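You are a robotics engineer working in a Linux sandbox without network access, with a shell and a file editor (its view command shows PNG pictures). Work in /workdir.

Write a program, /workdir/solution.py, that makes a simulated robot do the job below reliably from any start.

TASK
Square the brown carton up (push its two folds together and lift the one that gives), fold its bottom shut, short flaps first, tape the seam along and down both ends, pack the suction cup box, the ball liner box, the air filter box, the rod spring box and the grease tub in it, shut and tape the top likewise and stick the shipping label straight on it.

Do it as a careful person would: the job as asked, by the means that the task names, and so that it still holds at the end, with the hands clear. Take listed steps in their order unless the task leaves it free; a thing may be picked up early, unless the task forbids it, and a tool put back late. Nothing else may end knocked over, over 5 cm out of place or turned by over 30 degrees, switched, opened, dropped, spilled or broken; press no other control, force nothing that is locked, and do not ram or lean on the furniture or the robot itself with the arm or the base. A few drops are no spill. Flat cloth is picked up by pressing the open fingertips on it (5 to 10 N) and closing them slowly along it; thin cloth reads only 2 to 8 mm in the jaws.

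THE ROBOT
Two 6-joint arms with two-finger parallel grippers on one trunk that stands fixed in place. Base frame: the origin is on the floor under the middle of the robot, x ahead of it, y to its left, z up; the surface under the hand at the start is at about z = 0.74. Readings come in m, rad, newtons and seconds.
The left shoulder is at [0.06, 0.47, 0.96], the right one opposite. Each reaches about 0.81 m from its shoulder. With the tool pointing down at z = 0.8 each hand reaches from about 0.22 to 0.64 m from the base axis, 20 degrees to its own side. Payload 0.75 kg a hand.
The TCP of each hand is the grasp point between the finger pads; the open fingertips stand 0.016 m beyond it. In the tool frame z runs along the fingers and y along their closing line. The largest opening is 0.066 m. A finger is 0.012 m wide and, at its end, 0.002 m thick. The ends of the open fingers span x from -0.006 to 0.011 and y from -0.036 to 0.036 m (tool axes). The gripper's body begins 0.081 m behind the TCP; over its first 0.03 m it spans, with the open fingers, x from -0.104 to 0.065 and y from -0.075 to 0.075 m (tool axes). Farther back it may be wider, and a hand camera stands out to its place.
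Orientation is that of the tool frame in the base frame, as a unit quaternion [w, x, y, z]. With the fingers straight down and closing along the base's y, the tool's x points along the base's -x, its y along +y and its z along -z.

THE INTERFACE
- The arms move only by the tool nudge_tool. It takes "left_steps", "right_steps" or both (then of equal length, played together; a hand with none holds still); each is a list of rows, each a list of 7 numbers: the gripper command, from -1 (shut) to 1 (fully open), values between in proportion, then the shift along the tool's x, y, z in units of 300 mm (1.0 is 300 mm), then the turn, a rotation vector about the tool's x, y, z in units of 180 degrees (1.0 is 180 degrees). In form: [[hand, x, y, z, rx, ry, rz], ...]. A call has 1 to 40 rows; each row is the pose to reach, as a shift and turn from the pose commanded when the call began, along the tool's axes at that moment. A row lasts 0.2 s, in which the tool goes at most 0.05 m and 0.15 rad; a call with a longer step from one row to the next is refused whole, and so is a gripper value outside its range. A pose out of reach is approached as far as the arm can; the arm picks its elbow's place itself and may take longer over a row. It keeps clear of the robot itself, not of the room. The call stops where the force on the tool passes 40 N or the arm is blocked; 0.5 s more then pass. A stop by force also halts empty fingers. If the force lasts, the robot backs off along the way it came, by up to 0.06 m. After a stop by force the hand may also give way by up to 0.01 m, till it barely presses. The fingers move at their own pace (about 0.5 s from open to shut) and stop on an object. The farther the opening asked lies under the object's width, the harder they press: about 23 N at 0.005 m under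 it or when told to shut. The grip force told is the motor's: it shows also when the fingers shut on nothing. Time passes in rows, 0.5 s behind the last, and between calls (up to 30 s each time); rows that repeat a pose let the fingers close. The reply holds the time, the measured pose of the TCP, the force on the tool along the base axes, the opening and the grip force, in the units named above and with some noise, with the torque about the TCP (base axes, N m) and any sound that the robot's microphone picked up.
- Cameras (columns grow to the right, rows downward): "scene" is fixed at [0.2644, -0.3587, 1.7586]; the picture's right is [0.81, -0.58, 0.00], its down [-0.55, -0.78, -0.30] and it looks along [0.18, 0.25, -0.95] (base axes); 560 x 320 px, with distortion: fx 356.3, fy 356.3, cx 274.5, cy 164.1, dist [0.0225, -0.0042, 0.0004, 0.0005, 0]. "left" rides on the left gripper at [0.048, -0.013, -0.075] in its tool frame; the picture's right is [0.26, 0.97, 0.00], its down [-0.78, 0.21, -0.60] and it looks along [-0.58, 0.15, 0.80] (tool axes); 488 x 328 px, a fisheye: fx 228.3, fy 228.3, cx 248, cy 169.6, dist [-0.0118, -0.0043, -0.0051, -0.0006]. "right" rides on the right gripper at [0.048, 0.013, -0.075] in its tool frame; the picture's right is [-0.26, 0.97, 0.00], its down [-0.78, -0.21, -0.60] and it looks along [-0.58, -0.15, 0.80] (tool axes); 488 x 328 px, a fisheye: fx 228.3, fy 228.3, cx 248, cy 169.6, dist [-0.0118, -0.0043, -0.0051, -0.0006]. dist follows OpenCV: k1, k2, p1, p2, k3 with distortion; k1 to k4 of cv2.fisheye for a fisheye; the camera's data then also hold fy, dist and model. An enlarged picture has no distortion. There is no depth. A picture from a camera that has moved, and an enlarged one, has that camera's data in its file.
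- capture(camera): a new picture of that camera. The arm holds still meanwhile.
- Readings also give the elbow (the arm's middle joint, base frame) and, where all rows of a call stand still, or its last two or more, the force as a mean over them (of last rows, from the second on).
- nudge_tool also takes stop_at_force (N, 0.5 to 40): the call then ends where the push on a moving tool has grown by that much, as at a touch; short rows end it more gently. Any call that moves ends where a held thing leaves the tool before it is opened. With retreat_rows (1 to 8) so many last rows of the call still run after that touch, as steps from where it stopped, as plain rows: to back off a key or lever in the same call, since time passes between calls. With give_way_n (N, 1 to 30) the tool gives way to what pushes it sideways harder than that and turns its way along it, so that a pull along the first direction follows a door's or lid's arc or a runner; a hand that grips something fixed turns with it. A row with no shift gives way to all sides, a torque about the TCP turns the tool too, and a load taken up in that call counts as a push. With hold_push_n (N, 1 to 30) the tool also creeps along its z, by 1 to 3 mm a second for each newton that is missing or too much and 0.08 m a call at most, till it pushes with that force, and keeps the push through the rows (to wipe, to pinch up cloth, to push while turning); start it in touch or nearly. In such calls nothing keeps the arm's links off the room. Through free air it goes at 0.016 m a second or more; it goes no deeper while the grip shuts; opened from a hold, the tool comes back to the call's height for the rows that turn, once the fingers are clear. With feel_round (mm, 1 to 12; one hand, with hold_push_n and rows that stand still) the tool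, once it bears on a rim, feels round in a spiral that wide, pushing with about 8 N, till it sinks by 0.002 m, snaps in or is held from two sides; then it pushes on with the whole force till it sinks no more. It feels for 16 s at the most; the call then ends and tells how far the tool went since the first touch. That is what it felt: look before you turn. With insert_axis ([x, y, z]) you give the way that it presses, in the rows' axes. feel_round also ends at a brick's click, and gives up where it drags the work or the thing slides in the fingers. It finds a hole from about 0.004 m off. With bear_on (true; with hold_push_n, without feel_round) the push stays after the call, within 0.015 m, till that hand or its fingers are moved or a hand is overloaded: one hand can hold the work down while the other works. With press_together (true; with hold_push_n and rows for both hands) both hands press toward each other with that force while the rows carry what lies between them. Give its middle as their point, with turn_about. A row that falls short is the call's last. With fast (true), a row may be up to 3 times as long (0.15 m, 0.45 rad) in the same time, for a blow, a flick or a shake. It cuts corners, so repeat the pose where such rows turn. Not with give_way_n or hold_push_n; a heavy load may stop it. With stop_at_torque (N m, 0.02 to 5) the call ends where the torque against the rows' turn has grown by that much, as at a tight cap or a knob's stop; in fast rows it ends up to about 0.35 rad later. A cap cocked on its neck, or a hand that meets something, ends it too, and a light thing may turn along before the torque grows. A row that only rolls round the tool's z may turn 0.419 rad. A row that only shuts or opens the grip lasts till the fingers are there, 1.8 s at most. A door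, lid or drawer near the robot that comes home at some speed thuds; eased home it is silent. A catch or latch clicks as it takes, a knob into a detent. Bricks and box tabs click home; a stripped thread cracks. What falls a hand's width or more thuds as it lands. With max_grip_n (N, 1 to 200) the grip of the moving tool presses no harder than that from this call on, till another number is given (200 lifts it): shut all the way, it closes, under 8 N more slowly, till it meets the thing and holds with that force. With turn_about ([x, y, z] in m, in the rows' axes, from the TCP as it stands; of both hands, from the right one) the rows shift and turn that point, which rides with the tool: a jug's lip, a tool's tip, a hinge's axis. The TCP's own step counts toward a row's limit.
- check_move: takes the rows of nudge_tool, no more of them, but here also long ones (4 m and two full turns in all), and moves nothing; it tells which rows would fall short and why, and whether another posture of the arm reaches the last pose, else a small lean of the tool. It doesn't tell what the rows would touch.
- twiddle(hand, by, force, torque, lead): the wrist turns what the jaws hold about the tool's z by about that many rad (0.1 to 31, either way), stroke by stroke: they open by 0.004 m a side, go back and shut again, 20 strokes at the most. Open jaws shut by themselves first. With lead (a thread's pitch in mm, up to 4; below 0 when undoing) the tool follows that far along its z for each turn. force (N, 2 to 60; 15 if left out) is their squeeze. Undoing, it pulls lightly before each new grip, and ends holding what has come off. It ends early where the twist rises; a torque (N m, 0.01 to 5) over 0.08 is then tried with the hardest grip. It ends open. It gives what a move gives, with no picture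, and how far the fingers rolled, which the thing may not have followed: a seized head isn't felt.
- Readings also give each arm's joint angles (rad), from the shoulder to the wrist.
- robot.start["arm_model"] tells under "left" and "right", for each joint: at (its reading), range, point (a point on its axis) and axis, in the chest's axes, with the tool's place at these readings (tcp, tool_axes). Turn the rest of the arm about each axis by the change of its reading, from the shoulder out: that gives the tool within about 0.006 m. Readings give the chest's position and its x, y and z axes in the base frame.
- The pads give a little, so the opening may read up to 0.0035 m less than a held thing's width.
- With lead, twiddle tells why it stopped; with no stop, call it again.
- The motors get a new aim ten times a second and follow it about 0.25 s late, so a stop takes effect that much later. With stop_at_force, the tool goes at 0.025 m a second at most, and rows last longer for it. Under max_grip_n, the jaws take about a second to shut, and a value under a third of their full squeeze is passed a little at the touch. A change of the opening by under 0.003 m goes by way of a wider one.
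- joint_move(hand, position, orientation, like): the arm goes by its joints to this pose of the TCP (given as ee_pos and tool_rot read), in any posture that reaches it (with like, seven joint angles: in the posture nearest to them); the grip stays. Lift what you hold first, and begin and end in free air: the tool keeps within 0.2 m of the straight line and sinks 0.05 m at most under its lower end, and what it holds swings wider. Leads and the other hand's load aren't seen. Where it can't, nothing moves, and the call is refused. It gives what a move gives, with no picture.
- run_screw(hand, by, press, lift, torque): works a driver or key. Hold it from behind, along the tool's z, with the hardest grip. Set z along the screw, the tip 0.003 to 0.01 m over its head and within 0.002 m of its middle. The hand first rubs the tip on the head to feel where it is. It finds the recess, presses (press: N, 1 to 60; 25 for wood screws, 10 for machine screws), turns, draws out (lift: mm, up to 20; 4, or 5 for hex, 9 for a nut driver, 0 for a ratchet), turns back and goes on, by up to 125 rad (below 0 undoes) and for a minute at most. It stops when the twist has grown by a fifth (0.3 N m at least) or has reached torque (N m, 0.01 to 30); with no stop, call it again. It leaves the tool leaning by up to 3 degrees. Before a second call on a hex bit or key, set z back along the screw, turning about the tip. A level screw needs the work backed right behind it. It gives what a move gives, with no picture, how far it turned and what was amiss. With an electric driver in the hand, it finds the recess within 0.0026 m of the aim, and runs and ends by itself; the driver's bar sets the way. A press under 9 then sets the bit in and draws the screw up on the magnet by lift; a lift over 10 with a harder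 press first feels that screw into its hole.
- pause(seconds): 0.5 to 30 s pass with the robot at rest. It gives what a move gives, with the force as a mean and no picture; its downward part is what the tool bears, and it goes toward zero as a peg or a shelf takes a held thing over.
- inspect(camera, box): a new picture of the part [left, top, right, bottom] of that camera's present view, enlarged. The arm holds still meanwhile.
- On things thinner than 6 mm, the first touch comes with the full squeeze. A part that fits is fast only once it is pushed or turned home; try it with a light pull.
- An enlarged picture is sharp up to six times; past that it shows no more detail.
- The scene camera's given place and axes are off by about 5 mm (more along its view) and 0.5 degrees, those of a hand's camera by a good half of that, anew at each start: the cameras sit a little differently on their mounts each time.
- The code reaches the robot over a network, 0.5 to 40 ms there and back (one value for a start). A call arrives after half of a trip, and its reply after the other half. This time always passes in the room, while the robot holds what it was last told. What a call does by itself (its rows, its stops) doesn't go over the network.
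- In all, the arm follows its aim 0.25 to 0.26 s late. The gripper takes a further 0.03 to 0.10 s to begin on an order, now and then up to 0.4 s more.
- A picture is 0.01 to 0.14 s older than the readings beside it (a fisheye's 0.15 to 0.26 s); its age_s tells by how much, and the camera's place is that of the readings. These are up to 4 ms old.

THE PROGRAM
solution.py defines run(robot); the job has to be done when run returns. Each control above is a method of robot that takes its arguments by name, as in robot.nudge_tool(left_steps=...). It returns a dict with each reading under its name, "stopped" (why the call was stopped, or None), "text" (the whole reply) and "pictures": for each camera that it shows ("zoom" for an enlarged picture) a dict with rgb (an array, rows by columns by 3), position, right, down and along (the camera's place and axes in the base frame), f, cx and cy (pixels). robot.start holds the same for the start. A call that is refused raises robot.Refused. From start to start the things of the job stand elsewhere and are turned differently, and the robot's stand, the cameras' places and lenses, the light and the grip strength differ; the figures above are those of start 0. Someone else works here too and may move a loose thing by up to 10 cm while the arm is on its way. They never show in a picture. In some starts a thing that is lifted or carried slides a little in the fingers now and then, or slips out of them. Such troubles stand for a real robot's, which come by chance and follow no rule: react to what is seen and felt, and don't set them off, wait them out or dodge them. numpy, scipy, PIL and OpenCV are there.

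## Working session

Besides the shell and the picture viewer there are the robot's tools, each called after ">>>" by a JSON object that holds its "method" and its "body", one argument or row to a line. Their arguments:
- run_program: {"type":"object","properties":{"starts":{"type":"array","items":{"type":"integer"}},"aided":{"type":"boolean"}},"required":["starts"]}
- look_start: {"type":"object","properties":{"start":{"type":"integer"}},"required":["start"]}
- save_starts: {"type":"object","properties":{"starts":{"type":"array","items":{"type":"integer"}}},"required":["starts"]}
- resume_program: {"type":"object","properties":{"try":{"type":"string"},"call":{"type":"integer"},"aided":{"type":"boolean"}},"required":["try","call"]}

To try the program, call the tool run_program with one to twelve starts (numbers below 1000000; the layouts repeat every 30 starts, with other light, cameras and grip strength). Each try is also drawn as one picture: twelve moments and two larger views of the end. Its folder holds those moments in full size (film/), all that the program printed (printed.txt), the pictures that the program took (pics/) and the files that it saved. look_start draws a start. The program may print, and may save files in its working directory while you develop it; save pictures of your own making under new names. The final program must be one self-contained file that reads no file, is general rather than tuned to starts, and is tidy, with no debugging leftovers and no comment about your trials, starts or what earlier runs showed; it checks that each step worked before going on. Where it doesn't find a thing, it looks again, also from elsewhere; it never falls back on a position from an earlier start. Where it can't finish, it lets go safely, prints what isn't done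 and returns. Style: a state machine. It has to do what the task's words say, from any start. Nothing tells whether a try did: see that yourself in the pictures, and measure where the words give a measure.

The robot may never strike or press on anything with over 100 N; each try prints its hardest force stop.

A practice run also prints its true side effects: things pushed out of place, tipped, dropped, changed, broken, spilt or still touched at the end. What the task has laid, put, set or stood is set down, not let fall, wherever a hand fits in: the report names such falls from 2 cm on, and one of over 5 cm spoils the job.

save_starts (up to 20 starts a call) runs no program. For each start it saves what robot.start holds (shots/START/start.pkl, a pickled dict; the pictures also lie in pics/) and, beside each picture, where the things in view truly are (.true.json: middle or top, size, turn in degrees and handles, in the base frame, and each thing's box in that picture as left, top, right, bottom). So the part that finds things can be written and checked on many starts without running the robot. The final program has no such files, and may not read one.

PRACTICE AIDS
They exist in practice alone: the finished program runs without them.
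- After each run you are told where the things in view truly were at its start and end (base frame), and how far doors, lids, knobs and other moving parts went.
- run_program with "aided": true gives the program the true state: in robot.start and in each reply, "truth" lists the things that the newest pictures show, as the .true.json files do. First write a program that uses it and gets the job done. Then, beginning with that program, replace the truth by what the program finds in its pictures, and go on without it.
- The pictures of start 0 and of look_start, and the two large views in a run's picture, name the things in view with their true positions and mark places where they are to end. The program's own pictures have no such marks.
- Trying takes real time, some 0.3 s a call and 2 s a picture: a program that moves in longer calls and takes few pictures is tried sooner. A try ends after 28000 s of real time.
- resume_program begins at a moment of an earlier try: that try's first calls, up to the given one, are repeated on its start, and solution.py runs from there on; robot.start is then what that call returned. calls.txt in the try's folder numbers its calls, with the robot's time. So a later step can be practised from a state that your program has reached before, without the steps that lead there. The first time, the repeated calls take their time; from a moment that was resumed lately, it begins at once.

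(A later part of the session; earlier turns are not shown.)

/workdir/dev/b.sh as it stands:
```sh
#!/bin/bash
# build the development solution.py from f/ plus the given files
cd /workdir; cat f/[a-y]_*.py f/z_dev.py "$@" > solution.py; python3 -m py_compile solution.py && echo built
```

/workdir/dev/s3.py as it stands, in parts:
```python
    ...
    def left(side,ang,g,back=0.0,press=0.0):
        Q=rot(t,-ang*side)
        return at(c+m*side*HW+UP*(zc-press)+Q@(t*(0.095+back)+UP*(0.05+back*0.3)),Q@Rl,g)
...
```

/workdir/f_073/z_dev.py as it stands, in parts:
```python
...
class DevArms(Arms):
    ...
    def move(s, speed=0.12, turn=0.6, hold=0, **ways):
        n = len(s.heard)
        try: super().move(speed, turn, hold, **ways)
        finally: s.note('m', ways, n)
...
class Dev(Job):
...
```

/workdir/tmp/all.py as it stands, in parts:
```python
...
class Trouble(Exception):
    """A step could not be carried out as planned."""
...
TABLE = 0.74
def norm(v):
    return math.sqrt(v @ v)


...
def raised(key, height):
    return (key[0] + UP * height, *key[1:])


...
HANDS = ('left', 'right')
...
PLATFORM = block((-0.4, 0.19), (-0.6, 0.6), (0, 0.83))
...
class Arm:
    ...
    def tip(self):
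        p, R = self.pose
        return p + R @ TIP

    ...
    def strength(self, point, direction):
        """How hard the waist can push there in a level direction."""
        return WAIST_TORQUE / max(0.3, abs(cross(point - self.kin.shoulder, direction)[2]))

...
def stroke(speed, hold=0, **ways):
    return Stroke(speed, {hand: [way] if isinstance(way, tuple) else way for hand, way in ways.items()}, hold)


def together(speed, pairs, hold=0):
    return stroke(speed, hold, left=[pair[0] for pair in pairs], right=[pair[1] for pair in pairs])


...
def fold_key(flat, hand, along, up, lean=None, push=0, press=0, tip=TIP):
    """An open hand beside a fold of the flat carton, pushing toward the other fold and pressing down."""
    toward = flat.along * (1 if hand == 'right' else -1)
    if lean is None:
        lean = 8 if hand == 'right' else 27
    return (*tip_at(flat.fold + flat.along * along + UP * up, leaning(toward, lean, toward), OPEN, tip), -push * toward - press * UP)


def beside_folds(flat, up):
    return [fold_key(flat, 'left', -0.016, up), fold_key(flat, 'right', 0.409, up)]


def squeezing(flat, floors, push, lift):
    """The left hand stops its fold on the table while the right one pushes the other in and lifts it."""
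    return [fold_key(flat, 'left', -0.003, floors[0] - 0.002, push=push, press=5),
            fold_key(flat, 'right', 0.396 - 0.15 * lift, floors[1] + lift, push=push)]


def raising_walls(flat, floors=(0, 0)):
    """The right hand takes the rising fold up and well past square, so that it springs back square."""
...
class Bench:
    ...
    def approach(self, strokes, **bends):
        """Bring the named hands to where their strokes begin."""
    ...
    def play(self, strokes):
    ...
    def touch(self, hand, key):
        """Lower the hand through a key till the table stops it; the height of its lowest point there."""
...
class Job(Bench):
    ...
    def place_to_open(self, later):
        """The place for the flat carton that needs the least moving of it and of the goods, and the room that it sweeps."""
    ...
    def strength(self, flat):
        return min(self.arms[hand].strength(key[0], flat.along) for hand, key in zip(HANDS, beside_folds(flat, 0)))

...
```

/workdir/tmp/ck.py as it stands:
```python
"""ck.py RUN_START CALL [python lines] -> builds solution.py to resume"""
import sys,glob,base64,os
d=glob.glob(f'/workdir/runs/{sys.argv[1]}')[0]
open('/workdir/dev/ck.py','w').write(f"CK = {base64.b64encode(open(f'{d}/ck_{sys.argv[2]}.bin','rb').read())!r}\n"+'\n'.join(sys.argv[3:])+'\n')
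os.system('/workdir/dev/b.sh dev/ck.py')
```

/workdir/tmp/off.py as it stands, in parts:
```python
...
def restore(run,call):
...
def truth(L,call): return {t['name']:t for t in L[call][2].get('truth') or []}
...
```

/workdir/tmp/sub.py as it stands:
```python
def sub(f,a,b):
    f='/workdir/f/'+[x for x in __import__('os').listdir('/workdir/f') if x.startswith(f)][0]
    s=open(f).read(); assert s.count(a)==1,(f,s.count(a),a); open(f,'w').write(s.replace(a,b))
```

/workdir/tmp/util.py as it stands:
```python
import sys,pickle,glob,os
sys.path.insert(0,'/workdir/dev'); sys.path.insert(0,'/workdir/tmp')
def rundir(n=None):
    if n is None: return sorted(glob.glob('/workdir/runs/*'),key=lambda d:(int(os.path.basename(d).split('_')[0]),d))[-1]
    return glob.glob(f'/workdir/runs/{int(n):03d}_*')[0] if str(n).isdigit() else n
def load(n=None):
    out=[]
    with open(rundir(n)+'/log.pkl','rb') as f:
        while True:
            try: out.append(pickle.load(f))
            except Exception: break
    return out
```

View /workdir/shots/24/pics/000_scene.png

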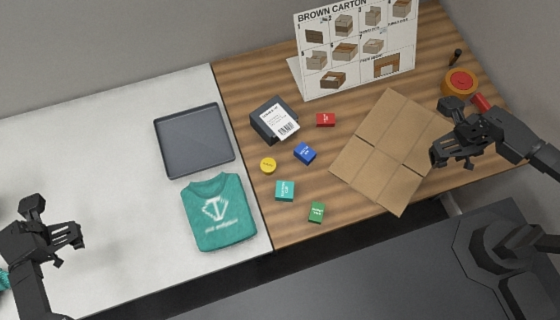

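```bash
cd /workdir; sed -n 151,162p f/z_dev.py; cat > tmp/x18.py <<'E'
def sq(self):
    flat, arms = self.tube, self.arms
    start = [together(0.12, [beside_folds(flat, 0.1), beside_folds(flat, 0.03)])]
    self.approach(start + [together(0, [squeezing(flat, (0, 0), 0, 0)])] + raising_walls(flat), left=0, right=0)
    self.play(start)
    floors = []
    for hand, key in zip(HANDS, beside_folds(flat, 0)):
        self.touch(hand, key)
        floors.append(arms[hand].tip[2] - TABLE)
        arms.move(0.03, **{hand: raised(key, floors[-1] + 0.001)})
    print('floors', floors)
    for rise, push in ((0.004, 15), (0.004, 19), (0.007, 15), (0.007, 19)):
        fl = floors[0], floors[1] + rise
        print('TRY', rise, push)
        self.play([stroke(0.02, left=fold_key(flat, 'left', -0.016, fl[0] - 0.002, press=5), right=fold_key(flat, 'right', 0.409, fl[1])),
                   together(0.02, [squeezing(flat, fl, 8, 0)], 2)])
        self.play([together(0.03, [squeezing(flat, fl, 9, 0.03), squeezing(flat, fl, push, 0.03)], 2)])
        span = norm(arms.left.tip - arms.right.tip)
        self.play([together(0.025, [squeezing(flat, fl, push, 0.065)], 2)])
        print('span', span - norm(arms.left.tip - arms.right.tip), [(t['name'], t['now']) for t in arms.robot.truth.values() if 'wall' in t['name'] and 'now' in t][:1])
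        self.play([together(0.03, [squeezing(flat, fl, 7, 0.065), squeezing(flat, fl, 7, 0.004), beside_folds(flat, 0.005)])])
    return 'done'
Dev.square_up = sq
Dev.TRIES = 1
E
python3 tmp/ck.py 073_start18 125 "$(cat tmp/x18.py)"; sed -n 10,39p f/z_dev.py | cut -c1-220; grep -n "^125\|^ *125" runs/073_start18/calls.txt | cut -c1-100
```

```text
def run(robot):
    cv2.setNumThreads(1); quiet(LIMIT)
    for nm in [n for n, f in vars(Job).items() if n in STATES]: setattr(Dev, nm, staged(nm, getattr(Dev, nm)))
    ck = CK and pickle.loads(zlib.decompress(base64.b64decode(CK)))
    try:
        job = Dev(Rec(robot), ck)
        job.run(*([START or ck['state']] if ck else []))
        print(f'== {job.arms.robot.n} end t={job.arms.robot.last.get("clock", 0):.0f} cpu={time.process_time():.0f}')
        job.arms.robot.inspect(camera='scene', box=[0, 0, *job.view.size.astype(int).tolist()])
        print('TRUE', true_carton(job.arms.robot.truth))
    except Exception: traceback.print_exc(file=sys.stdout)
START = None
built
    def __init__(s, robot):
        s._r = robot; s.start = robot.start; s.Refused = robot.Refused; s.n = 0; s.last = robot.start; s.truth = {}; s.now = {}; s.said = {}
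        s.f = open('log.pkl', 'wb'); pickle.dump(('start', {}, robot.start), s.f); s.f.flush()
    def changes(s):
        out = []
        c, yaw, _ = true_carton(s.now); w = s.now.get('brown carton'); items = {}
        if c is not None: items['C'] = (V(*c, yaw), V(.002, .002, .003, 1.5))
        elif w: items['W'] = (V(*w['centre'], w['yaw'], w['tilt']), V(.002, .002, .003, 1.5, 3))
        for n, t in s.now.items():
            if n.startswith('brown carton ') and 'now' in t:
                k = n.split()[2][0] + n.split()[3][0]
                if k not in ('rw', 'bw'): items[k] = (V(t['now']), 2)
            elif not n.startswith('brown') and 'centre' in t and 'tilt' in t:
                items[n.split()[-2 if 'gun' not in n else -1][:4].upper()] = (V(*t['centre'], t['yaw'] * ('tub' not in n), t['tilt']), V(.004, .004, .004, 5, 5))
        for k, (v, tol) in items.items():
            if k not in s.said or len(s.said[k]) != len(v) or (np.abs(v - s.said[k]) > tol).any():
                s.said[k] = v; out.append(k + (f'{v[0]:.0f}' if len(v) == 1 else mm(v[:3]) + '/'.join(f'{a:.0f}' for a in v[3:])))
        return '>> ' + ' '.join(sorted(out)) if out else ''
    def __getattr__(s, name):
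        def call(**k):
            r = getattr(s._r, name)(**k)
            s.n += 1
            if 'clock' in r: s.last = r
            if name in ('inspect', 'capture'): s.truth = {t['name']: t for t in r.get('truth') or []}
            s.now = {t['name']: t for t in r.get('truth') or []}
            keep = dict(r)
            if name not in ('inspect', 'capture'): keep.pop('pictures', None)
            pickle.dump((name, k, keep), s.f); s.f.flush()
            return r
        return call
125:125 149.2 s inspect
```

>>> {"method": "resume_program", "body": {
  "try": "073_start18",
  "call": 125,
  "aided": true
}}

```text
start 18: the program ran to its end; ended at 213 s after 33 calls; force stops 0; side effects: kit carton back is still touched; picture: runs/075_start18/film.png
truly, at the start (base frame, m): suction cup box middle [0.331, 0.119, 0.76], turned -119.0 degrees; brown carton inside top [0.423, -0.113, 0.823], turned -88.0 degrees; ball liner box middle [0.482, 0.217, 0.755], turned 37.0 degrees; air filter box middle [0.539, 0.122, 0.76], turned -66.0 degrees; rod spring box middle [0.444, 0.125, 0.754], turned 83.0 degrees; grease tub middle [0.388, 0.22, 0.759], turned -143.0 degrees; shipping label middle [0.662, 0.149, 0.815], turned -67.0 degrees; brown carton left bottom flap middle [0.379, -0.08, 0.748], turned to 0.0 degrees (shut 90.0, open 0.0); brown carton front bottom flap middle [0.377, -0.115, 0.742], turned to 0.0 degrees (shut 90.0, open 0.0); brown carton left wall middle [0.467, -0.077, 0.748], turned to 2.0 degrees (shut 90.0, open 0.0); folded teal t-shirt middle [0.436, 0.41, 0.791], turned -90.0 degrees; folded teal t-shirt middle [0.437, 0.405, 0.771], turned -89.0 degrees; brown carton back bottom flap middle [0.383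, -0.275, 0.751], turned to 0.0 degrees (shut 90.0, open 0.0); folded teal t-shirt middle [0.435, 0.412, 0.75], turned -91.0 degrees; brown carton left top flap middle [0.554, -0.073, 0.748], turned to 0.0 degrees (shut 90.0, open 0.0); brown carton back wall middle [0.474, -0.271, 0.751], turned to 178.0 degrees (shut 90.0, open 0.0)
truly, at the end (base frame, m): suction cup box middle [0.331, 0.119, 0.76], turned -119.0 degrees; brown carton inside top [0.416, -0.151, 0.827], turned -87.0 degrees; ball liner box middle [0.482, 0.217, 0.755], turned 37.0 degrees; air filter box middle [0.539, 0.122, 0.76], turned -66.0 degrees; rod spring box middle [0.444, 0.125, 0.754], turned 83.0 degrees; grease tub middle [0.388, 0.22, 0.759], turned -143.0 degrees; shipping label middle [0.662, 0.149, 0.815], turned -67.0 degrees; brown carton right wall middle [0.47, -0.341, 0.742], turned to 2.0 degrees (shut 90.0, open 0.0); brown carton back wall middle [0.468, -0.306, 0.75], turned to 178.0 degrees (shut 90.0, open 0.0); brown carton right bottom flap middle [0.383, -0.345, 0.742], turned to 0.1 degrees (shut 90.0, open 0.0); brown carton right top flap middle [0.557, -0.337, 0.742], turned to 0.0 degrees (shut 90.0, open 0.0); brown carton back bottom flap middle [0.377, -0.31, 0.75], turned to 0.1 degrees (shut 90.0, open 0.0); brown carton back top flap middle [0.56, -0.302, 0.75], turned to 0.1 degrees (shut 90.0, open 0.0); red tape gun middle [0.511, -0.51, 0.769], turned 15.0 degrees; brown carton left wall middle [0.459, -0.111, 0.754], turned to 2.0 degrees (shut 90.0, open 0.0); brown carton left bottom flap middle [0.372, -0.115, 0.754], turned to 0.0 degrees (shut 90.0, open 0.0)
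truly, parts that move: brown carton left bottom flap turns from 90 (shut) to 0 (open) degrees: 0 at the start, 0 to 0 on the way, 0 at the end; brown carton front bottom flap turns from 90 (shut) to 0 (open) degrees: 0 at the start, 0 to 0.1 on the way, 0.1 at the end; brown carton left wall turns from 90 (shut) to 0 (open) degrees: 2 at the start, 2 to 2 on the way, 2 at the end; brown carton back bottom flap turns from 90 (shut) to 0 (open) degrees: 0 at the start, 0 to 0.1 on the way, 0.1 at the end; brown carton left top flap turns from 90 (shut) to 0 (open) degrees: 0 at the start, 0 to 0 on the way, 0 at the end; brown carton back wall turns from 90 (shut) to 0 (open) degrees: 178 at the start, 178 to 178 on the way, 178 at the end; brown carton front top flap turns from 90 (shut) to 0 (open) degrees: 0 at the start, 0 to 0.1 on the way, 0 at the end; brown carton back top flap turns from 90 (shut) to 0 (open) degrees: 0 at the start, 0 to 0.1 on the way, 0.1 at the end
```

```bash
cd /workdir; cut -c1-170 runs/075_start18/out.txt | tail -42; ls -d runs/074*
```

```text
  128 s R (478 -387 840) lag(-0 -1 0) F(-5 0 1) w0 >> GUN(511 -510 769)15/0 rb-0 rt-0
  129 m L (452 38 773) lag(1 -0 3) F(0 0 2) w66 | R (479 -385 773) lag(0 0 3) F(1 0 2) w66 
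  130 m L (452 38 760) lag(1 -0 2) F(-0 2 2) w66 
  131 m L (454 39 743) lag(2 0 4) F(-1 2 3) w66 
  132 m L (454 38 743) lag(2 -0 8) F(-8 9 8) w66 
  133 m L (454 39 744) lag(2 0 1) F(6 -5 -4) w66 
  134 m R (478 -385 760) lag(0 0 2) F(0 1 2) w66 
  135 m R (479 -385 743) lag(0 0 4) F(-0 -1 8) w66 
  136 m R (479 -385 743) lag(1 0 8) F(-5 -0 16) w66 
  137 m R (476 -386 743) lag(-2 -1 -1) F(2 0 -3) w66 
floors [np.float64(0.0027397632247461168), np.float64(0.0027612478554002173)]
TRY 0.004 15
  138 m L (453 39 745) lag(1 0 4) F(1 -0 2) w66 | R (476 -386 746) lag(-2 -1 -1) F(3 0 -4) w66 
  139 m L (457 32 743) lag(4 7 2) F(-4 15 9) w66 | R (475 -371 747) lag(-2 2 0) F(-2 -8 -2) w66 >> C(406 -94 823)93
  140 m L (426 -2 744) lag(-26 -28 3) F(-4 6 2) w66 | R (467 -331 778) lag(-10 37 1) F(0 -2 -2) w66 >> C(402 -128 823)95
  141 m L (426 -3 744) lag(-26 -28 4) F(-4 5 2) w66 | R (466 -324 813) lag(-11 39 1) F(0 -0 -3) w66 
span 0.0019838892613952552 []
  142 m L (451 38 743) lag(-1 -0 -2) F(6 -6 -3) w66 | R (479 -374 751) lag(1 11 6) F(2 5 10) w66 >> C(403 -147 827)96
TRY 0.004 19
  143 m L (450 39 742) lag(-1 0 2) F(-4 4 8) w66 | R (478 -379 751) lag(0 6 5) F(2 4 6) w66 >> C(404 -152 827)96
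  144 m L (447 18 743) lag(-5 -8 2) F(-3 6 2) w66 | R (476 -357 751) lag(-2 16 5) F(-5 -3 5) w66 >> C(404 -130 827)95
  145 m L (420 -12 745) lag(-32 -37 4) F(-1 2 0) w66 | R (463 -321 779) lag(-13 47 2) F(-0 -0 -2) w66 >> C(401 -137 823)96
  146 m L (419 -12 745) lag(-33 -37 4) F(-1 4 1) w66 | R (462 -313 814) lag(-14 50 2) F(-1 0 -4) w66 
span 0.002410991418238362 []
  147 m L (451 37 744) lag(-1 -1 -1) F(6 -5 -3) w66 | R (478 -374 751) lag(0 12 6) F(0 4 13) w66 >> C(403 -154 827)97
TRY 0.007 15
  148 m L (451 38 743) lag(-0 -0 2) F(-2 1 7) w66 | R (477 -382 752) lag(-1 4 2) F(6 2 -1) w66 >> C(403 -161 827)97
  149 m L (444 17 743) lag(-8 -9 2) F(-4 7 3) w66 | R (473 -354 753) lag(-5 18 3) F(-2 -1 0) w66 >> C(407 -145 826)95
  150 m L (425 -4 744) lag(-28 -30 3) F(-1 1 1) w66 | R (467 -330 782) lag(-10 37 2) F(-1 -0 -3) w66 >> C(407 -142 823)94
  151 m L (425 -5 744) lag(-28 -30 3) F(-2 1 1) w66 | R (465 -325 815) lag(-11 37 0) F(0 0 -3) w66 
span -0.00019540833053632856 []
  152 m L (451 39 743) lag(-1 0 -2) F(6 -5 -4) w66 | R (479 -375 752) lag(0 11 7) F(-0 4 11) w66 >> C(408 -156 827)95
TRY 0.007 19
  153 m L (451 39 743) lag(-1 1 2) F(-2 2 8) w66 | R (479 -381 751) lag(0 4 2) F(3 2 -0) w66 >> C(408 -162 827)95
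  154 m L (450 21 743) lag(-3 -5 2) F(-3 7 6) w66 | R (474 -355 753) lag(-3 18 3) F(-3 -2 -1) w66 >> C(414 -143 826)93
  155 m L (415 -12 745) lag(-37 -38 4) F(-4 4 1) w66 | R (463 -321 782) lag(-14 46 3) F(-1 -1 -2) w66 >> C(415 -141 823)92
  156 m L (416 -13 745) lag(-36 -38 4) F(-3 4 1) w66 | R (462 -313 817) lag(-15 49 2) F(1 -0 -3) w66 
span 0.002810658386846576 []
  157 m L (450 39 744) lag(-1 -0 -1) F(6 -6 -4) w66 | R (477 -370 751) lag(-1 15 6) F(0 6 13) w66 >> C(416 -151 827)93
The carton is packed, taped and labelled.
== 157 end t=213 cpu=1
TRUE (array([ 0.416, -0.151,  0.827]), 93.0, 'bw178 bb0 bt0 lw2 lb0 lt0 fb0 ft0')
ls: cannot access 'runs/074*': No such file or directory
```

```bash
cd /workdir/tmp; cat > e4.py <<'E'
from sub import sub
sub('g_','''        strength = min(self.strength(flat), 30)
        for push in np.linspace(15, strength, math.ceil((strength - 15) / 4) + 1):
''','''        strength = min(self.strength(flat), 32)
        for push in np.linspace(15, strength, math.ceil((strength - 15) / 4.5) + 1):
            self.push_wanted = max(self.push_wanted, min(push + 4, 29))
''')
sub('g_','''            self.push_wanted = min(strength + 3, 25)
''','')
sub('b_',"WAIST_TORQUE = 9.6","WAIST_TORQUE = 9.3")
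sub('g_',"None, 18.5","None, 18.0")
sub('g_','''        if not found:
            raise Trouble('there is no place to open the carton')
''','''        if not found:
            self.push_wanted -= 2
            raise Trouble('there is no place to open the carton')
''')
E
python3 e4.py; cd ..; python3 tmp/ck.py 073_start18 125 "START='make_room'
_mr=Dev.make_room
def mr(s):
    s.push_wanted=max(s.push_wanted,27) if not s.failures else s.push_wanted; return _mr(s)
Dev.make_room=mr
Dev.stand_up=lambda s:'done'"; python3 - <<'E'
import sys,time; sys.path.insert(0,'/workdir/tmp')
from off import *
J,L=restore('073_start18',125); print(J.near,J.tube,J.strength(J.tube))
for w in (24,27,29):
    J.push_wanted=w; t=time.time()
    try: g=J.place_to_open([PLATFORM])[0]; print(w,g,J.strength(g),time.time()-t)
    except Trouble as e: print(w,e)
E
```

```text
built
0.2650000000000001 Tube(x=0.4524059289168395, y=0.022617820096892602, yaw=-86.4, angle=2.0) 22.00333832393164
24 Tube(x=0.4074059289168395, y=0.00761782009689263, yaw=-86.4, angle=2.0) 24.680868645252737 0.12932324409484863
27 Tube(x=0.36240592891683954, y=0.00761782009689263, yaw=-86.4, angle=2.0) 28.02058319258201 0.14261174201965332
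29 Tube(x=0.3474059289168395, y=-0.007382179903107355, yaw=-86.4, angle=2.0) 29.431626408313246 0.1380312442779541
```

>>> {"method": "resume_program", "body": {
  "try": "073_start18",
  "call": 125,
  "aided": true
}}

```text
start 18: the program ran to its end; ended at 286 s after 86 calls; force stops 0; side effects: none; picture: runs/076_start18/film.png
truly, at the start (base frame, m): suction cup box middle [0.331, 0.119, 0.76], turned -119.0 degrees; brown carton inside top [0.423, -0.113, 0.823], turned -88.0 degrees; ball liner box middle [0.482, 0.217, 0.755], turned 37.0 degrees; air filter box middle [0.539, 0.122, 0.76], turned -66.0 degrees; rod spring box middle [0.444, 0.125, 0.754], turned 83.0 degrees; grease tub middle [0.388, 0.22, 0.759], turned -143.0 degrees; shipping label middle [0.662, 0.149, 0.815], turned -67.0 degrees; brown carton left bottom flap middle [0.379, -0.08, 0.748], turned to 0.0 degrees (shut 90.0, open 0.0); brown carton front bottom flap middle [0.377, -0.115, 0.742], turned to 0.0 degrees (shut 90.0, open 0.0); brown carton left wall middle [0.467, -0.077, 0.748], turned to 2.0 degrees (shut 90.0, open 0.0); folded teal t-shirt middle [0.436, 0.41, 0.791], turned -90.0 degrees; folded teal t-shirt middle [0.437, 0.405, 0.771], turned -89.0 degrees; brown carton back bottom flap middle [0.383, -0.275, 0.751], turned to 0.0 degrees (shut 90.0, open 0.0); folded teal t-shirt middle [0.435, 0.412, 0.75], turned -91.0 degrees; brown carton left top flap middle [0.554, -0.073, 0.748], turned to 0.0 degrees (shut 90.0, open 0.0); brown carton back wall middle [0.474, -0.271, 0.751], turned to 178.0 degrees (shut 90.0, open 0.0)
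truly, at the end (base frame, m): brown carton middle [0.362, -0.248, 0.742], turned -91.0 degrees; suction cup box middle [0.331, 0.119, 0.76], turned -119.0 degrees; brown carton inside top [0.318, -0.248, 0.823], turned -91.0 degrees; ball liner box middle [0.482, 0.217, 0.755], turned 37.0 degrees; air filter box middle [0.539, 0.122, 0.76], turned -66.0 degrees; rod spring box middle [0.444, 0.125, 0.754], turned 83.0 degrees; grease tub middle [0.388, 0.22, 0.759], turned -143.0 degrees; shipping label middle [0.662, 0.149, 0.815], turned -67.0 degrees; brown carton back wall middle [0.362, -0.263, 0.905], turned to 95.4 degrees (shut 90.0, open 0.0); brown carton right wall middle [0.361, -0.373, 0.823], turned to 84.6 degrees (shut 90.0, open 0.0); brown carton back bottom flap middle [0.271, -0.262, 0.905], turned to 0.2 degrees (shut 90.0, open 0.0); brown carton back top flap middle [0.453, -0.264, 0.905], turned to 0.2 degrees (shut 90.0, open 0.0); brown carton right bottom flap middle [0.273, -0.371, 0.823], turned to 0.0 degrees (shut 90.0, open 0.0); brown carton right top flap middle [0.448, -0.374, 0.823], turned to 0.0 degrees (shut 90.0, open 0.0); brown carton left wall middle [0.364, -0.139, 0.824], turned to 84.6 degrees (shut 90.0, open 0.0); brown carton left bottom flap middle [0.276, -0.138, 0.824], turned to -0.1 degrees (shut 90.0, open 0.0)
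truly, parts that move: brown carton left bottom flap turns from 90 (shut) to 0 (open) degrees: 0 at the start, -0.1 to 0 on the way, -0.1 at the end; brown carton front bottom flap turns from 90 (shut) to 0 (open) degrees: 0 at the start, 0 to 0.1 on the way, 0.1 at the end; brown carton left wall turns from 90 (shut) to 0 (open) degrees: 2 at the start, 2 to 135 on the way, 84.6 at the end; brown carton back bottom flap turns from 90 (shut) to 0 (open) degrees: 0 at the start, 0 to 0.2 on the way, 0.2 at the end; brown carton left top flap turns from 90 (shut) to 0 (open) degrees: 0 at the start, -0.1 to 0 on the way, -0.1 at the end; brown carton back wall turns from 90 (shut) to 0 (open) degrees: 178 at the start, 45 to 178 on the way, 95.4 at the end; brown carton front top flap turns from 90 (shut) to 0 (open) degrees: 0.1 at the start, 0.1 to 0.4 on the way, 0.4 at the end; brown carton back top flap turns from 90 (shut) to 0 (open) degrees: 0 at the start, 0 to 0.2 on the way, 0.2 at the end
```

```bash
cd /workdir; grep -v " s [LR] \|SEE goods\|SEE tape" runs/076_start18/out.txt | cut -c1-150 | grep -v "m [LR] ([-0-9 ]*) lag([-0-9 ]*) F([-0-9 ]*) w[0-9]* *$" | tail -52
```

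```text
== 125 make_room t=149 cpu=0
  128 SEE flat carton (453 23) yaw -86.7 angle 2 ERR (6 1) 0.3 true fb0 lb0 bb0 q 0.61 cpu 0.2
== 128 slide_flat t=149 cpu=1
  131 m L (456 -8 768) lag(0 -1 4) F(1 -1 1) w0 | R (472 -276 766) lag(1 1 2) F(-0 1 2) w0 
  132 m L (455 -8 751) lag(-0 -0 3) F(-2 3 7) w0 | R (472 -276 754) lag(2 0 6) F(-2 -1 19) w0 
  133 m L (366 -24 750) lag(1 -1 2) F(5 -3 4) w0 | R (389 -293 755) lag(8 -2 7) F(8 -0 9) w0 >> C(323 -115 823)94
  134 m L (365 -23 755) lag(-0 -1 -2) F(4 -7 -4) w0 | R (382 -293 757) lag(2 -1 0) F(3 1 -4) w0 
  135 m L (363 -23 827) lag(-2 -1 -2) F(2 -2 -3) w0 | R (379 -292 828) lag(-1 -0 -1) F(0 -1 -4) w0 
== 135 make_room t=164 cpu=2
  140 SEE flat carton (370 8) yaw -86.5 angle 2 ERR (10 0) 0.5 true fb0 lb0 bb0 rb-0 lw2 q 0.40 cpu 0.3
== 140 slide_flat t=168 cpu=3
== 140 square_up t=168 cpu=3
  144 m L (370 24 772) lag(1 0 2) F(1 -1 2) w66 | R (394 -400 772) lag(-1 0 2) F(1 1 3) w66 
  154 m L (374 16 742) lag(4 5 2) F(-3 15 11) w66 | R (391 -387 744) lag(-3 1 2) F(-3 -11 4) w66 >> C(321 -109 823)94
  155 m L (374 15 742) lag(4 4 2) F(-4 24 13) w66 | R (393 -387 773) lag(-0 -4 1) F(2 -19 -2) w66 >> C(322 -104 832)94
  156 m L (374 15 742) lag(5 4 2) F(-4 23 12) w66 | R (393 -382 808) lag(-0 -4 1) F(-1 -19 -1) w66 >> C(322 -96 841)94
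  157 m L (375 14 742) lag(5 3 2) F(-3 25 12) w66 | R (393 -388 772) lag(-1 -5 -1) F(-2 -22 3) w66 >> C(322 -105 831)94
  158 m L (375 14 742) lag(5 3 2) F(-3 23 11) w66 | R (393 -382 809) lag(-1 -5 1) F(-0 -23 -0) w66 >> C(322 -96 841)94
  159 m L (375 13 742) lag(5 3 2) F(-1 27 12) w66 | R (393 -389 771) lag(-1 -5 -1) F(0 -28 2) w66 >> C(322 -106 831)94
  160 m L (375 13 743) lag(6 2 2) F(-2 26 12) w66 | R (392 -384 809) lag(-1 -6 1) F(2 -28 1) w66 >> C(322 -97 841)94
  STOP stopped in row 16 (right hand): the arm was blocked (hand on something outside); the commanded pose is now the
  161 m L (375 12 744) lag(-0 0 -1) F(-2 2 1) w66 | R (392 -388 772) lag(-0 0 0) F(0 0 -0) w66 >> C(323 -112 823)94
square_up: stopped in row 16 (right hand): the arm was blocked (hand on something outside); the commanded pose is now the measured one
  166 m R (395 -393 877) lag(1 0 5) F(-0 -1 -3) w66 >> TEAL(437 405 771)-89/0
== 168 make_room t=218 cpu=4
  174 SEE flat carton (364 9) yaw -85.4 angle 2 ERR (6 -0) 0.6 true fb0 lb0 bb0 rb-0 lw2 q 0.43 cpu 0.3
== 174 slide_flat t=223 cpu=5
  178 m L (367 -23 767) lag(1 -2 3) F(1 -0 1) w0 | R (388 -291 764) lag(-0 -1 -0) F(0 -0 3) w0 
  179 m L (367 -24 752) lag(1 -2 4) F(1 -2 9) w0 | R (389 -291 753) lag(1 -1 5) F(-4 -3 25) w0 
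  180 m L (367 -35 749) lag(1 0 1) F(-2 9 7) w0 | R (369 -303 755) lag(5 3 7) F(6 4 9) w0 >> C(317 -121 823)90
  181 m L (367 -34 755) lag(1 1 -2) F(3 -2 -3) w0 | R (366 -305 758) lag(1 1 1) F(3 1 -4) w0 
  182 m L (367 -35 827) lag(1 0 -2) F(0 0 -2) w0 | R (364 -306 828) lag(-0 -0 -1) F(-1 -1 -4) w0 
== 182 make_room t=237 cpu=5
  187 SEE flat carton (369 -3) yaw -90.2 angle 2 ERR (6 0) 0.8 true fb0 lb0 bb0 rb0 lw2 q 0.44 cpu 0.3
== 187 slide_flat t=241 cpu=6
== 187 square_up t=241 cpu=6
  191 m L (369 13 772) lag(-0 0 2) F(1 -0 2) w66 | R (365 -412 769) lag(-2 -0 -1) F(0 2 2) w66 
  201 m L (374 6 742) lag(5 7 2) F(-7 20 13) w66 | R (367 -397 744) lag(-0 2 2) F(-4 -10 5) w66 >> C(315 -116 823)90
  202 m L (374 5 742) lag(6 5 1) F(-0 20 9) w66 | R (368 -397 774) lag(1 -2 1) F(-1 -19 -0) w66 >> C(316 -110 832)90
  203 m L (374 5 742) lag(6 5 1) F(-1 21 9) w66 | R (367 -393 808) lag(-0 -3 0) F(-2 -18 -1) w66 >> C(316 -103 841)90
  204 m L (374 3 741) lag(5 4 1) F(2 23 11) w66 | R (365 -397 771) lag(-2 -2 -2) F(0 -21 2) w66 >> C(315 -118 825)89 lw12
  205 m L (374 2 742) lag(5 2 2) F(-2 24 8) w66 | R (367 -385 810) lag(0 4 3) F(1 -14 2) w66 >> C(315 -120 824)90 lw27
  206 m L (379 -114 765) lag(10 7 0) F(-3 14 4) w66 | R (371 -318 900) lag(3 9 17) F(-3 -1 25) w66 >> C(318 -244 838)90 lw113
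  207 m L (369 18 844) lag(0 -2 -1) F(4 -4 -3) w66 | R (368 -280 865) lag(1 -1 2) F(-4 -4 2) w66 >> C(316 -252 823)90 lw130
  208 m R (373 -265 856) lag(5 -10 15) F(-8 -12 24) w66 >> C(320 -247 823)89 lw135
  209 m R (368 -340 894) lag(0 2 4) F(3 3 3) w66 >> C(318 -248 823)89 lw104
  210 m R (366 -361 940) lag(-1 1 -1) F(-1 -0 -3) w66 >> lw85
== 210 stand_up t=286 cpu=7
The carton is packed, taped and labelled.
== 210 end t=286 cpu=7
TRUE (array([ 0.318, -0.248,  0.823]), 89.0, 'bw95 rw85 bb0 bt0 rb0 rt0 lw85 lb-0')
```

```bash
cd /workdir; cat > tmp/x18.py <<'E'
def sq(self):
    flat, arms = self.tube, self.arms
    start = [together(0.12, [beside_folds(flat, 0.1), beside_folds(flat, 0.03)])]
    self.approach(start + [together(0, [squeezing(flat, (0, 0), 0, 0)])] + raising_walls(flat), left=0, right=0)
    self.play(start)
    floors = []
    for hand, key in zip(HANDS, beside_folds(flat, 0)):
        self.touch(hand, key)
        floors.append(arms[hand].tip[2] - TABLE)
        arms.move(0.03, **{hand: raised(key, floors[-1] + 0.001)})
    def sz(ll, rl, push, lift):
        return [fold_key(flat, 'left', -0.003, floors[0] - 0.002, ll, push=push, press=5), fold_key(flat, 'right', 0.396 - 0.15 * lift, floors[1] + lift, rl, push=push)]
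    self.play([stroke(0.02, left=fold_key(flat, 'left', -0.016, floors[0] - 0.002, press=5)), together(0.02, [squeezing(flat, floors, 8, 0)], 2)])
    for push in (15, 19):
      for ll, rl in ((35, 8), (27, 1), (35, 1), (19, 8), (27, 16)):
        print('TRY', ll, rl, push)
        self.play([together(0.03, [sz(ll, rl, 8, 0), sz(ll, rl, 9, 0.03), sz(ll, rl, push, 0.03)], 2)])
        span = norm(arms.left.tip - arms.right.tip)
        self.play([together(0.025, [sz(ll, rl, push, 0.065)], 2)])
        if span - norm(arms.left.tip - arms.right.tip) > 0.004: return 'done'
        self.play([together(0.04, [sz(ll, rl, 8, 0.065), sz(ll, rl, 8, 0.0)])])
    return 'done'
Dev.square_up = sq
Dev.TRIES = 1
E
python3 tmp/ck.py 073_start18 125 "$(cat tmp/x18.py)"
```

```text
built
```

>>> {"method": "resume_program", "body": {
  "try": "073_start18",
  "call": 125,
  "aided": true
}}

```text
start 18: the program ran to its end; ended at 253 s after 45 calls; force stops 0; side effects: kit carton back is still touched; kit carton left is still touched; picture: runs/077_start18/film.png
truly, at the start (base frame, m): suction cup box middle [0.331, 0.119, 0.76], turned -119.0 degrees; brown carton inside top [0.423, -0.113, 0.823], turned -88.0 degrees; ball liner box middle [0.482, 0.217, 0.755], turned 37.0 degrees; air filter box middle [0.539, 0.122, 0.76], turned -66.0 degrees; rod spring box middle [0.444, 0.125, 0.754], turned 83.0 degrees; grease tub middle [0.388, 0.22, 0.759], turned -143.0 degrees; shipping label middle [0.662, 0.149, 0.815], turned -67.0 degrees; brown carton left bottom flap middle [0.379, -0.08, 0.748], turned to 0.0 degrees (shut 90.0, open 0.0); brown carton front bottom flap middle [0.377, -0.115, 0.742], turned to 0.0 degrees (shut 90.0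, open 0.0); brown carton left wall middle [0.467, -0.077, 0.748], turned to 2.0 degrees (shut 90.0, open 0.0); folded teal t-shirt middle [0.436, 0.41, 0.791], turned -90.0 degrees; folded teal t-shirt middle [0.437, 0.405, 0.771], turned -89.0 degrees; brown carton back bottom flap middle [0.383, -0.275, 0.751], turned to 0.0 degrees (shut 90.0, open 0.0); folded teal t-shirt middle [0.435, 0.412, 0.75], turned -91.0 degrees; brown carton left top flap middle [0.554, -0.073, 0.748], turned to 0.0 degrees (shut 90.0, open 0.0); brown carton back wall middle [0.474, -0.271, 0.751], turned to 178.0 degrees (shut 90.0, open 0.0)
truly, at the end (base frame, m): brown carton middle [0.445, -0.108, 0.744], turned -85.0 degrees; suction cup box middle [0.331, 0.119, 0.76], turned -119.0 degrees; brown carton inside top [0.401, -0.114, 0.826], turned -85.0 degrees; ball liner box middle [0.482, 0.217, 0.755], turned 37.0 degrees; air filter box middle [0.539, 0.122, 0.76], turned -66.0 degrees; rod spring box middle [0.444, 0.125, 0.754], turned 83.0 degrees; grease tub middle [0.388, 0.22, 0.759], turned -143.0 degrees; shipping label middle [0.662, 0.149, 0.815], turned -67.0 degrees; brown carton right wall middle [0.462, -0.302, 0.743], turned to 2.0 degrees (shut 90.0, open 0.0); brown carton left wall middle [0.442, -0.073, 0.752], turned to 2.0 degrees (shut 90.0, open 0.0); brown carton back wall middle [0.459, -0.267, 0.75], turned to 178.0 degrees (shut 90.0, open 0.0); brown carton right bottom flap middle [0.375, -0.31, 0.743], turned to 0.1 degrees (shut 90.0, open 0.0); brown carton right top flap middle [0.55, -0.294, 0.743], turned to 0.0 degrees (shut 90.0, open 0.0); brown carton left bottom flap middle [0.355, -0.081, 0.752], turned to 0.0 degrees (shut 90.0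, open 0.0); brown carton left top flap middle [0.529, -0.065, 0.752], turned to 0.0 degrees (shut 90.0, open 0.0); brown carton back bottom flap middle [0.368, -0.275, 0.75], turned to 0.1 degrees (shut 90.0, open 0.0)
truly, parts that move: brown carton left bottom flap turns from 90 (shut) to 0 (open) degrees: 0 at the start, 0 to 0 on the way, 0 at the end; brown carton front bottom flap turns from 90 (shut) to 0 (open) degrees: 0 at the start, 0 to 0.1 on the way, 0.1 at the end; brown carton left wall turns from 90 (shut) to 0 (open) degrees: 2 at the start, 2 to 2.1 on the way, 2 at the end; brown carton back bottom flap turns from 90 (shut) to 0 (open) degrees: 0 at the start, 0 to 0.1 on the way, 0.1 at the end; brown carton left top flap turns from 90 (shut) to 0 (open) degrees: 0 at the start, 0 to 0 on the way, 0 at the end; brown carton back wall turns from 90 (shut) to 0 (open) degrees: 178 at the start, 178 to 178 on the way, 178 at the end; brown carton front top flap turns from 90 (shut) to 0 (open) degrees: 0.1 at the start, 0.1 to 0.1 on the way, 0.1 at the end; brown carton right bottom flap turns from 90 (shut) to 0 (open) degrees: -0 at the start, -0.1 to 0.1 on the way, 0.1 at the end
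```

```bash
cd /workdir; cut -c1-150 runs/077_start18/out.txt | tail -n +14
```

```text
  139 m L (455 32 743) lag(2 6 2) F(-8 17 11) w66 | R (476 -372 744) lag(-1 1 2) F(-0 -9 -1) w66 >> C(408 -93 824)93
TRY 35 8 15
  140 m L (455 29 743) lag(3 3 2) F(2 14 3) w66 | R (476 -372 772) lag(-1 -4 -1) F(1 -16 -3) w66 >> C(408 -89 832)93
  141 m L (455 29 743) lag(3 3 2) F(1 14 3) w66 | R (476 -367 808) lag(-1 -4 0) F(1 -17 -0) w66 >> C(407 -80 841)93 bt0
  142 m L (455 29 744) lag(2 3 3) F(-0 8 3) w66 | R (478 -373 744) lag(0 -0 1) F(2 -7 6) w66 >> C(408 -95 824)93
TRY 27 1 15
  143 m L (457 28 744) lag(4 3 3) F(-4 21 11) w66 | R (477 -373 772) lag(0 -5 -1) F(1 -19 -2) w66 >> C(409 -89 831)93
  144 m L (457 28 744) lag(4 3 3) F(-4 20 10) w66 | R (476 -369 808) lag(-1 -6 -0) F(1 -18 -1) w66 >> C(408 -81 841)93
  145 m L (457 27 744) lag(4 1 4) F(0 9 8) w66 | R (479 -376 746) lag(1 -3 3) F(0 -8 7) w66 >> C(410 -96 823)93
TRY 35 1 15
  146 m L (455 27 744) lag(3 1 3) F(5 11 2) w66 | R (478 -373 773) lag(1 -5 0) F(2 -18 -2) w66 >> C(408 -90 831)93
  147 m L (455 27 744) lag(3 2 3) F(3 12 4) w66 | R (477 -368 809) lag(1 -5 1) F(1 -17 -2) w66 >> C(408 -81 841)93
  148 m L (455 28 745) lag(2 2 4) F(2 6 4) w66 | R (477 -373 747) lag(0 -1 4) F(-0 -9 9) w66 >> C(408 -95 823)93
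TRY 19 8 15
  149 m L (456 26 746) lag(4 1 5) F(-2 19 9) w66 | R (477 -371 772) lag(0 -2 -0) F(4 -17 -2) w66 >> C(408 -89 831)93
  150 m L (456 26 746) lag(4 1 5) F(-2 18 12) w66 | R (477 -366 809) lag(0 -3 1) F(2 -18 -1) w66 >> C(408 -80 841)93
  151 m L (456 25 746) lag(3 -0 5) F(-4 13 7) w66 | R (479 -372 745) lag(1 0 2) F(2 -8 5) w66 >> C(409 -95 823)93
TRY 27 16 15
  152 m L (456 26 746) lag(3 -0 5) F(6 9 5) w66 | R (476 -370 772) lag(-1 -2 -0) F(4 -15 -2) w66 >> C(408 -89 832)93
  153 m L (456 26 746) lag(3 0 5) F(5 10 5) w66 | R (476 -365 809) lag(-0 -2 1) F(1 -14 -1) w66 >> C(407 -80 842)93
  154 m L (454 26 746) lag(2 0 6) F(-2 8 2) w66 | R (476 -370 744) lag(-1 3 1) F(0 -7 1) w66 >> C(407 -94 824)93
TRY 35 8 19
  155 m L (456 25 747) lag(3 -0 6) F(7 13 3) w66 | R (477 -371 774) lag(-0 -2 1) F(2 -20 -2) w66 >> C(408 -88 832)93
  156 m L (455 26 747) lag(3 -0 6) F(4 14 6) w66 | R (476 -365 809) lag(-1 -2 2) F(1 -20 -1) w66 >> C(407 -79 841)93
  157 m L (455 26 747) lag(3 0 7) F(2 5 3) w66 | R (477 -371 744) lag(-0 2 1) F(3 -6 6) w66 >> C(408 -93 823)93
TRY 27 1 19
  158 m L (456 25 747) lag(3 -0 7) F(-3 23 11) w66 | R (477 -371 773) lag(0 -2 0) F(1 -20 -1) w66 >> C(408 -87 831)93
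  159 m L (456 25 747) lag(3 -0 6) F(-2 22 12) w66 | R (476 -366 808) lag(-0 -3 1) F(1 -20 0) w66 >> C(407 -78 841)93
  160 m L (456 23 747) lag(4 -2 7) F(-4 14 9) w66 | R (479 -373 746) lag(1 0 3) F(1 -8 8) w66 >> C(409 -94 823)93
TRY 35 1 19
  161 m L (455 24 748) lag(3 -2 7) F(4 15 5) w66 | R (477 -371 773) lag(1 -3 -0) F(-1 -20 -2) w66 >> C(408 -88 831)94
  162 m L (455 24 748) lag(3 -1 7) F(3 14 5) w66 | R (477 -366 808) lag(0 -3 0) F(0 -20 0) w66 >> C(407 -79 841)93
  163 m L (455 24 749) lag(3 -2 8) F(0 6 4) w66 | R (477 -372 747) lag(-0 1 4) F(0 -7 8) w66 >> C(408 -93 823)93
TRY 19 8 19
  164 m L (419 -18 750) lag(-33 -43 9) F(-1 1 2) w66 | R (464 -321 775) lag(-13 47 3) F(-2 -1 -2) w66 >> C(391 -128 823)98
  165 m L (419 -18 750) lag(-33 -43 9) F(-0 2 2) w66 | R (462 -314 809) lag(-15 48 1) F(-1 -0 -4) w66 
  166 m L (429 -6 751) lag(-23 -31 10) F(-3 2 9) w66 | R (474 -349 754) lag(-4 23 11) F(-4 -1 20) w66 >> C(398 -116 825)96
TRY 27 16 19
  167 m L (420 -12 750) lag(-32 -37 10) F(2 -1 -2) w66 | R (461 -320 775) lag(-16 47 2) F(2 0 -3) w66 
  168 m L (420 -12 751) lag(-32 -37 10) F(2 -1 -0) w66 | R (462 -315 809) lag(-14 48 1) F(0 -1 -4) w66 
  169 m L (432 -1 754) lag(-20 -26 13) F(-1 -2 8) w66 | R (472 -349 753) lag(-5 23 10) F(-5 -0 16) w66 >> C(401 -114 826)95
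The carton is packed, taped and labelled.
== 169 end t=253 cpu=1
TRUE (array([ 0.401, -0.114,  0.826]), 95.0, 'lw2 bw178 rb0 lb0 lt0 bb0 bt0 fb0')
```

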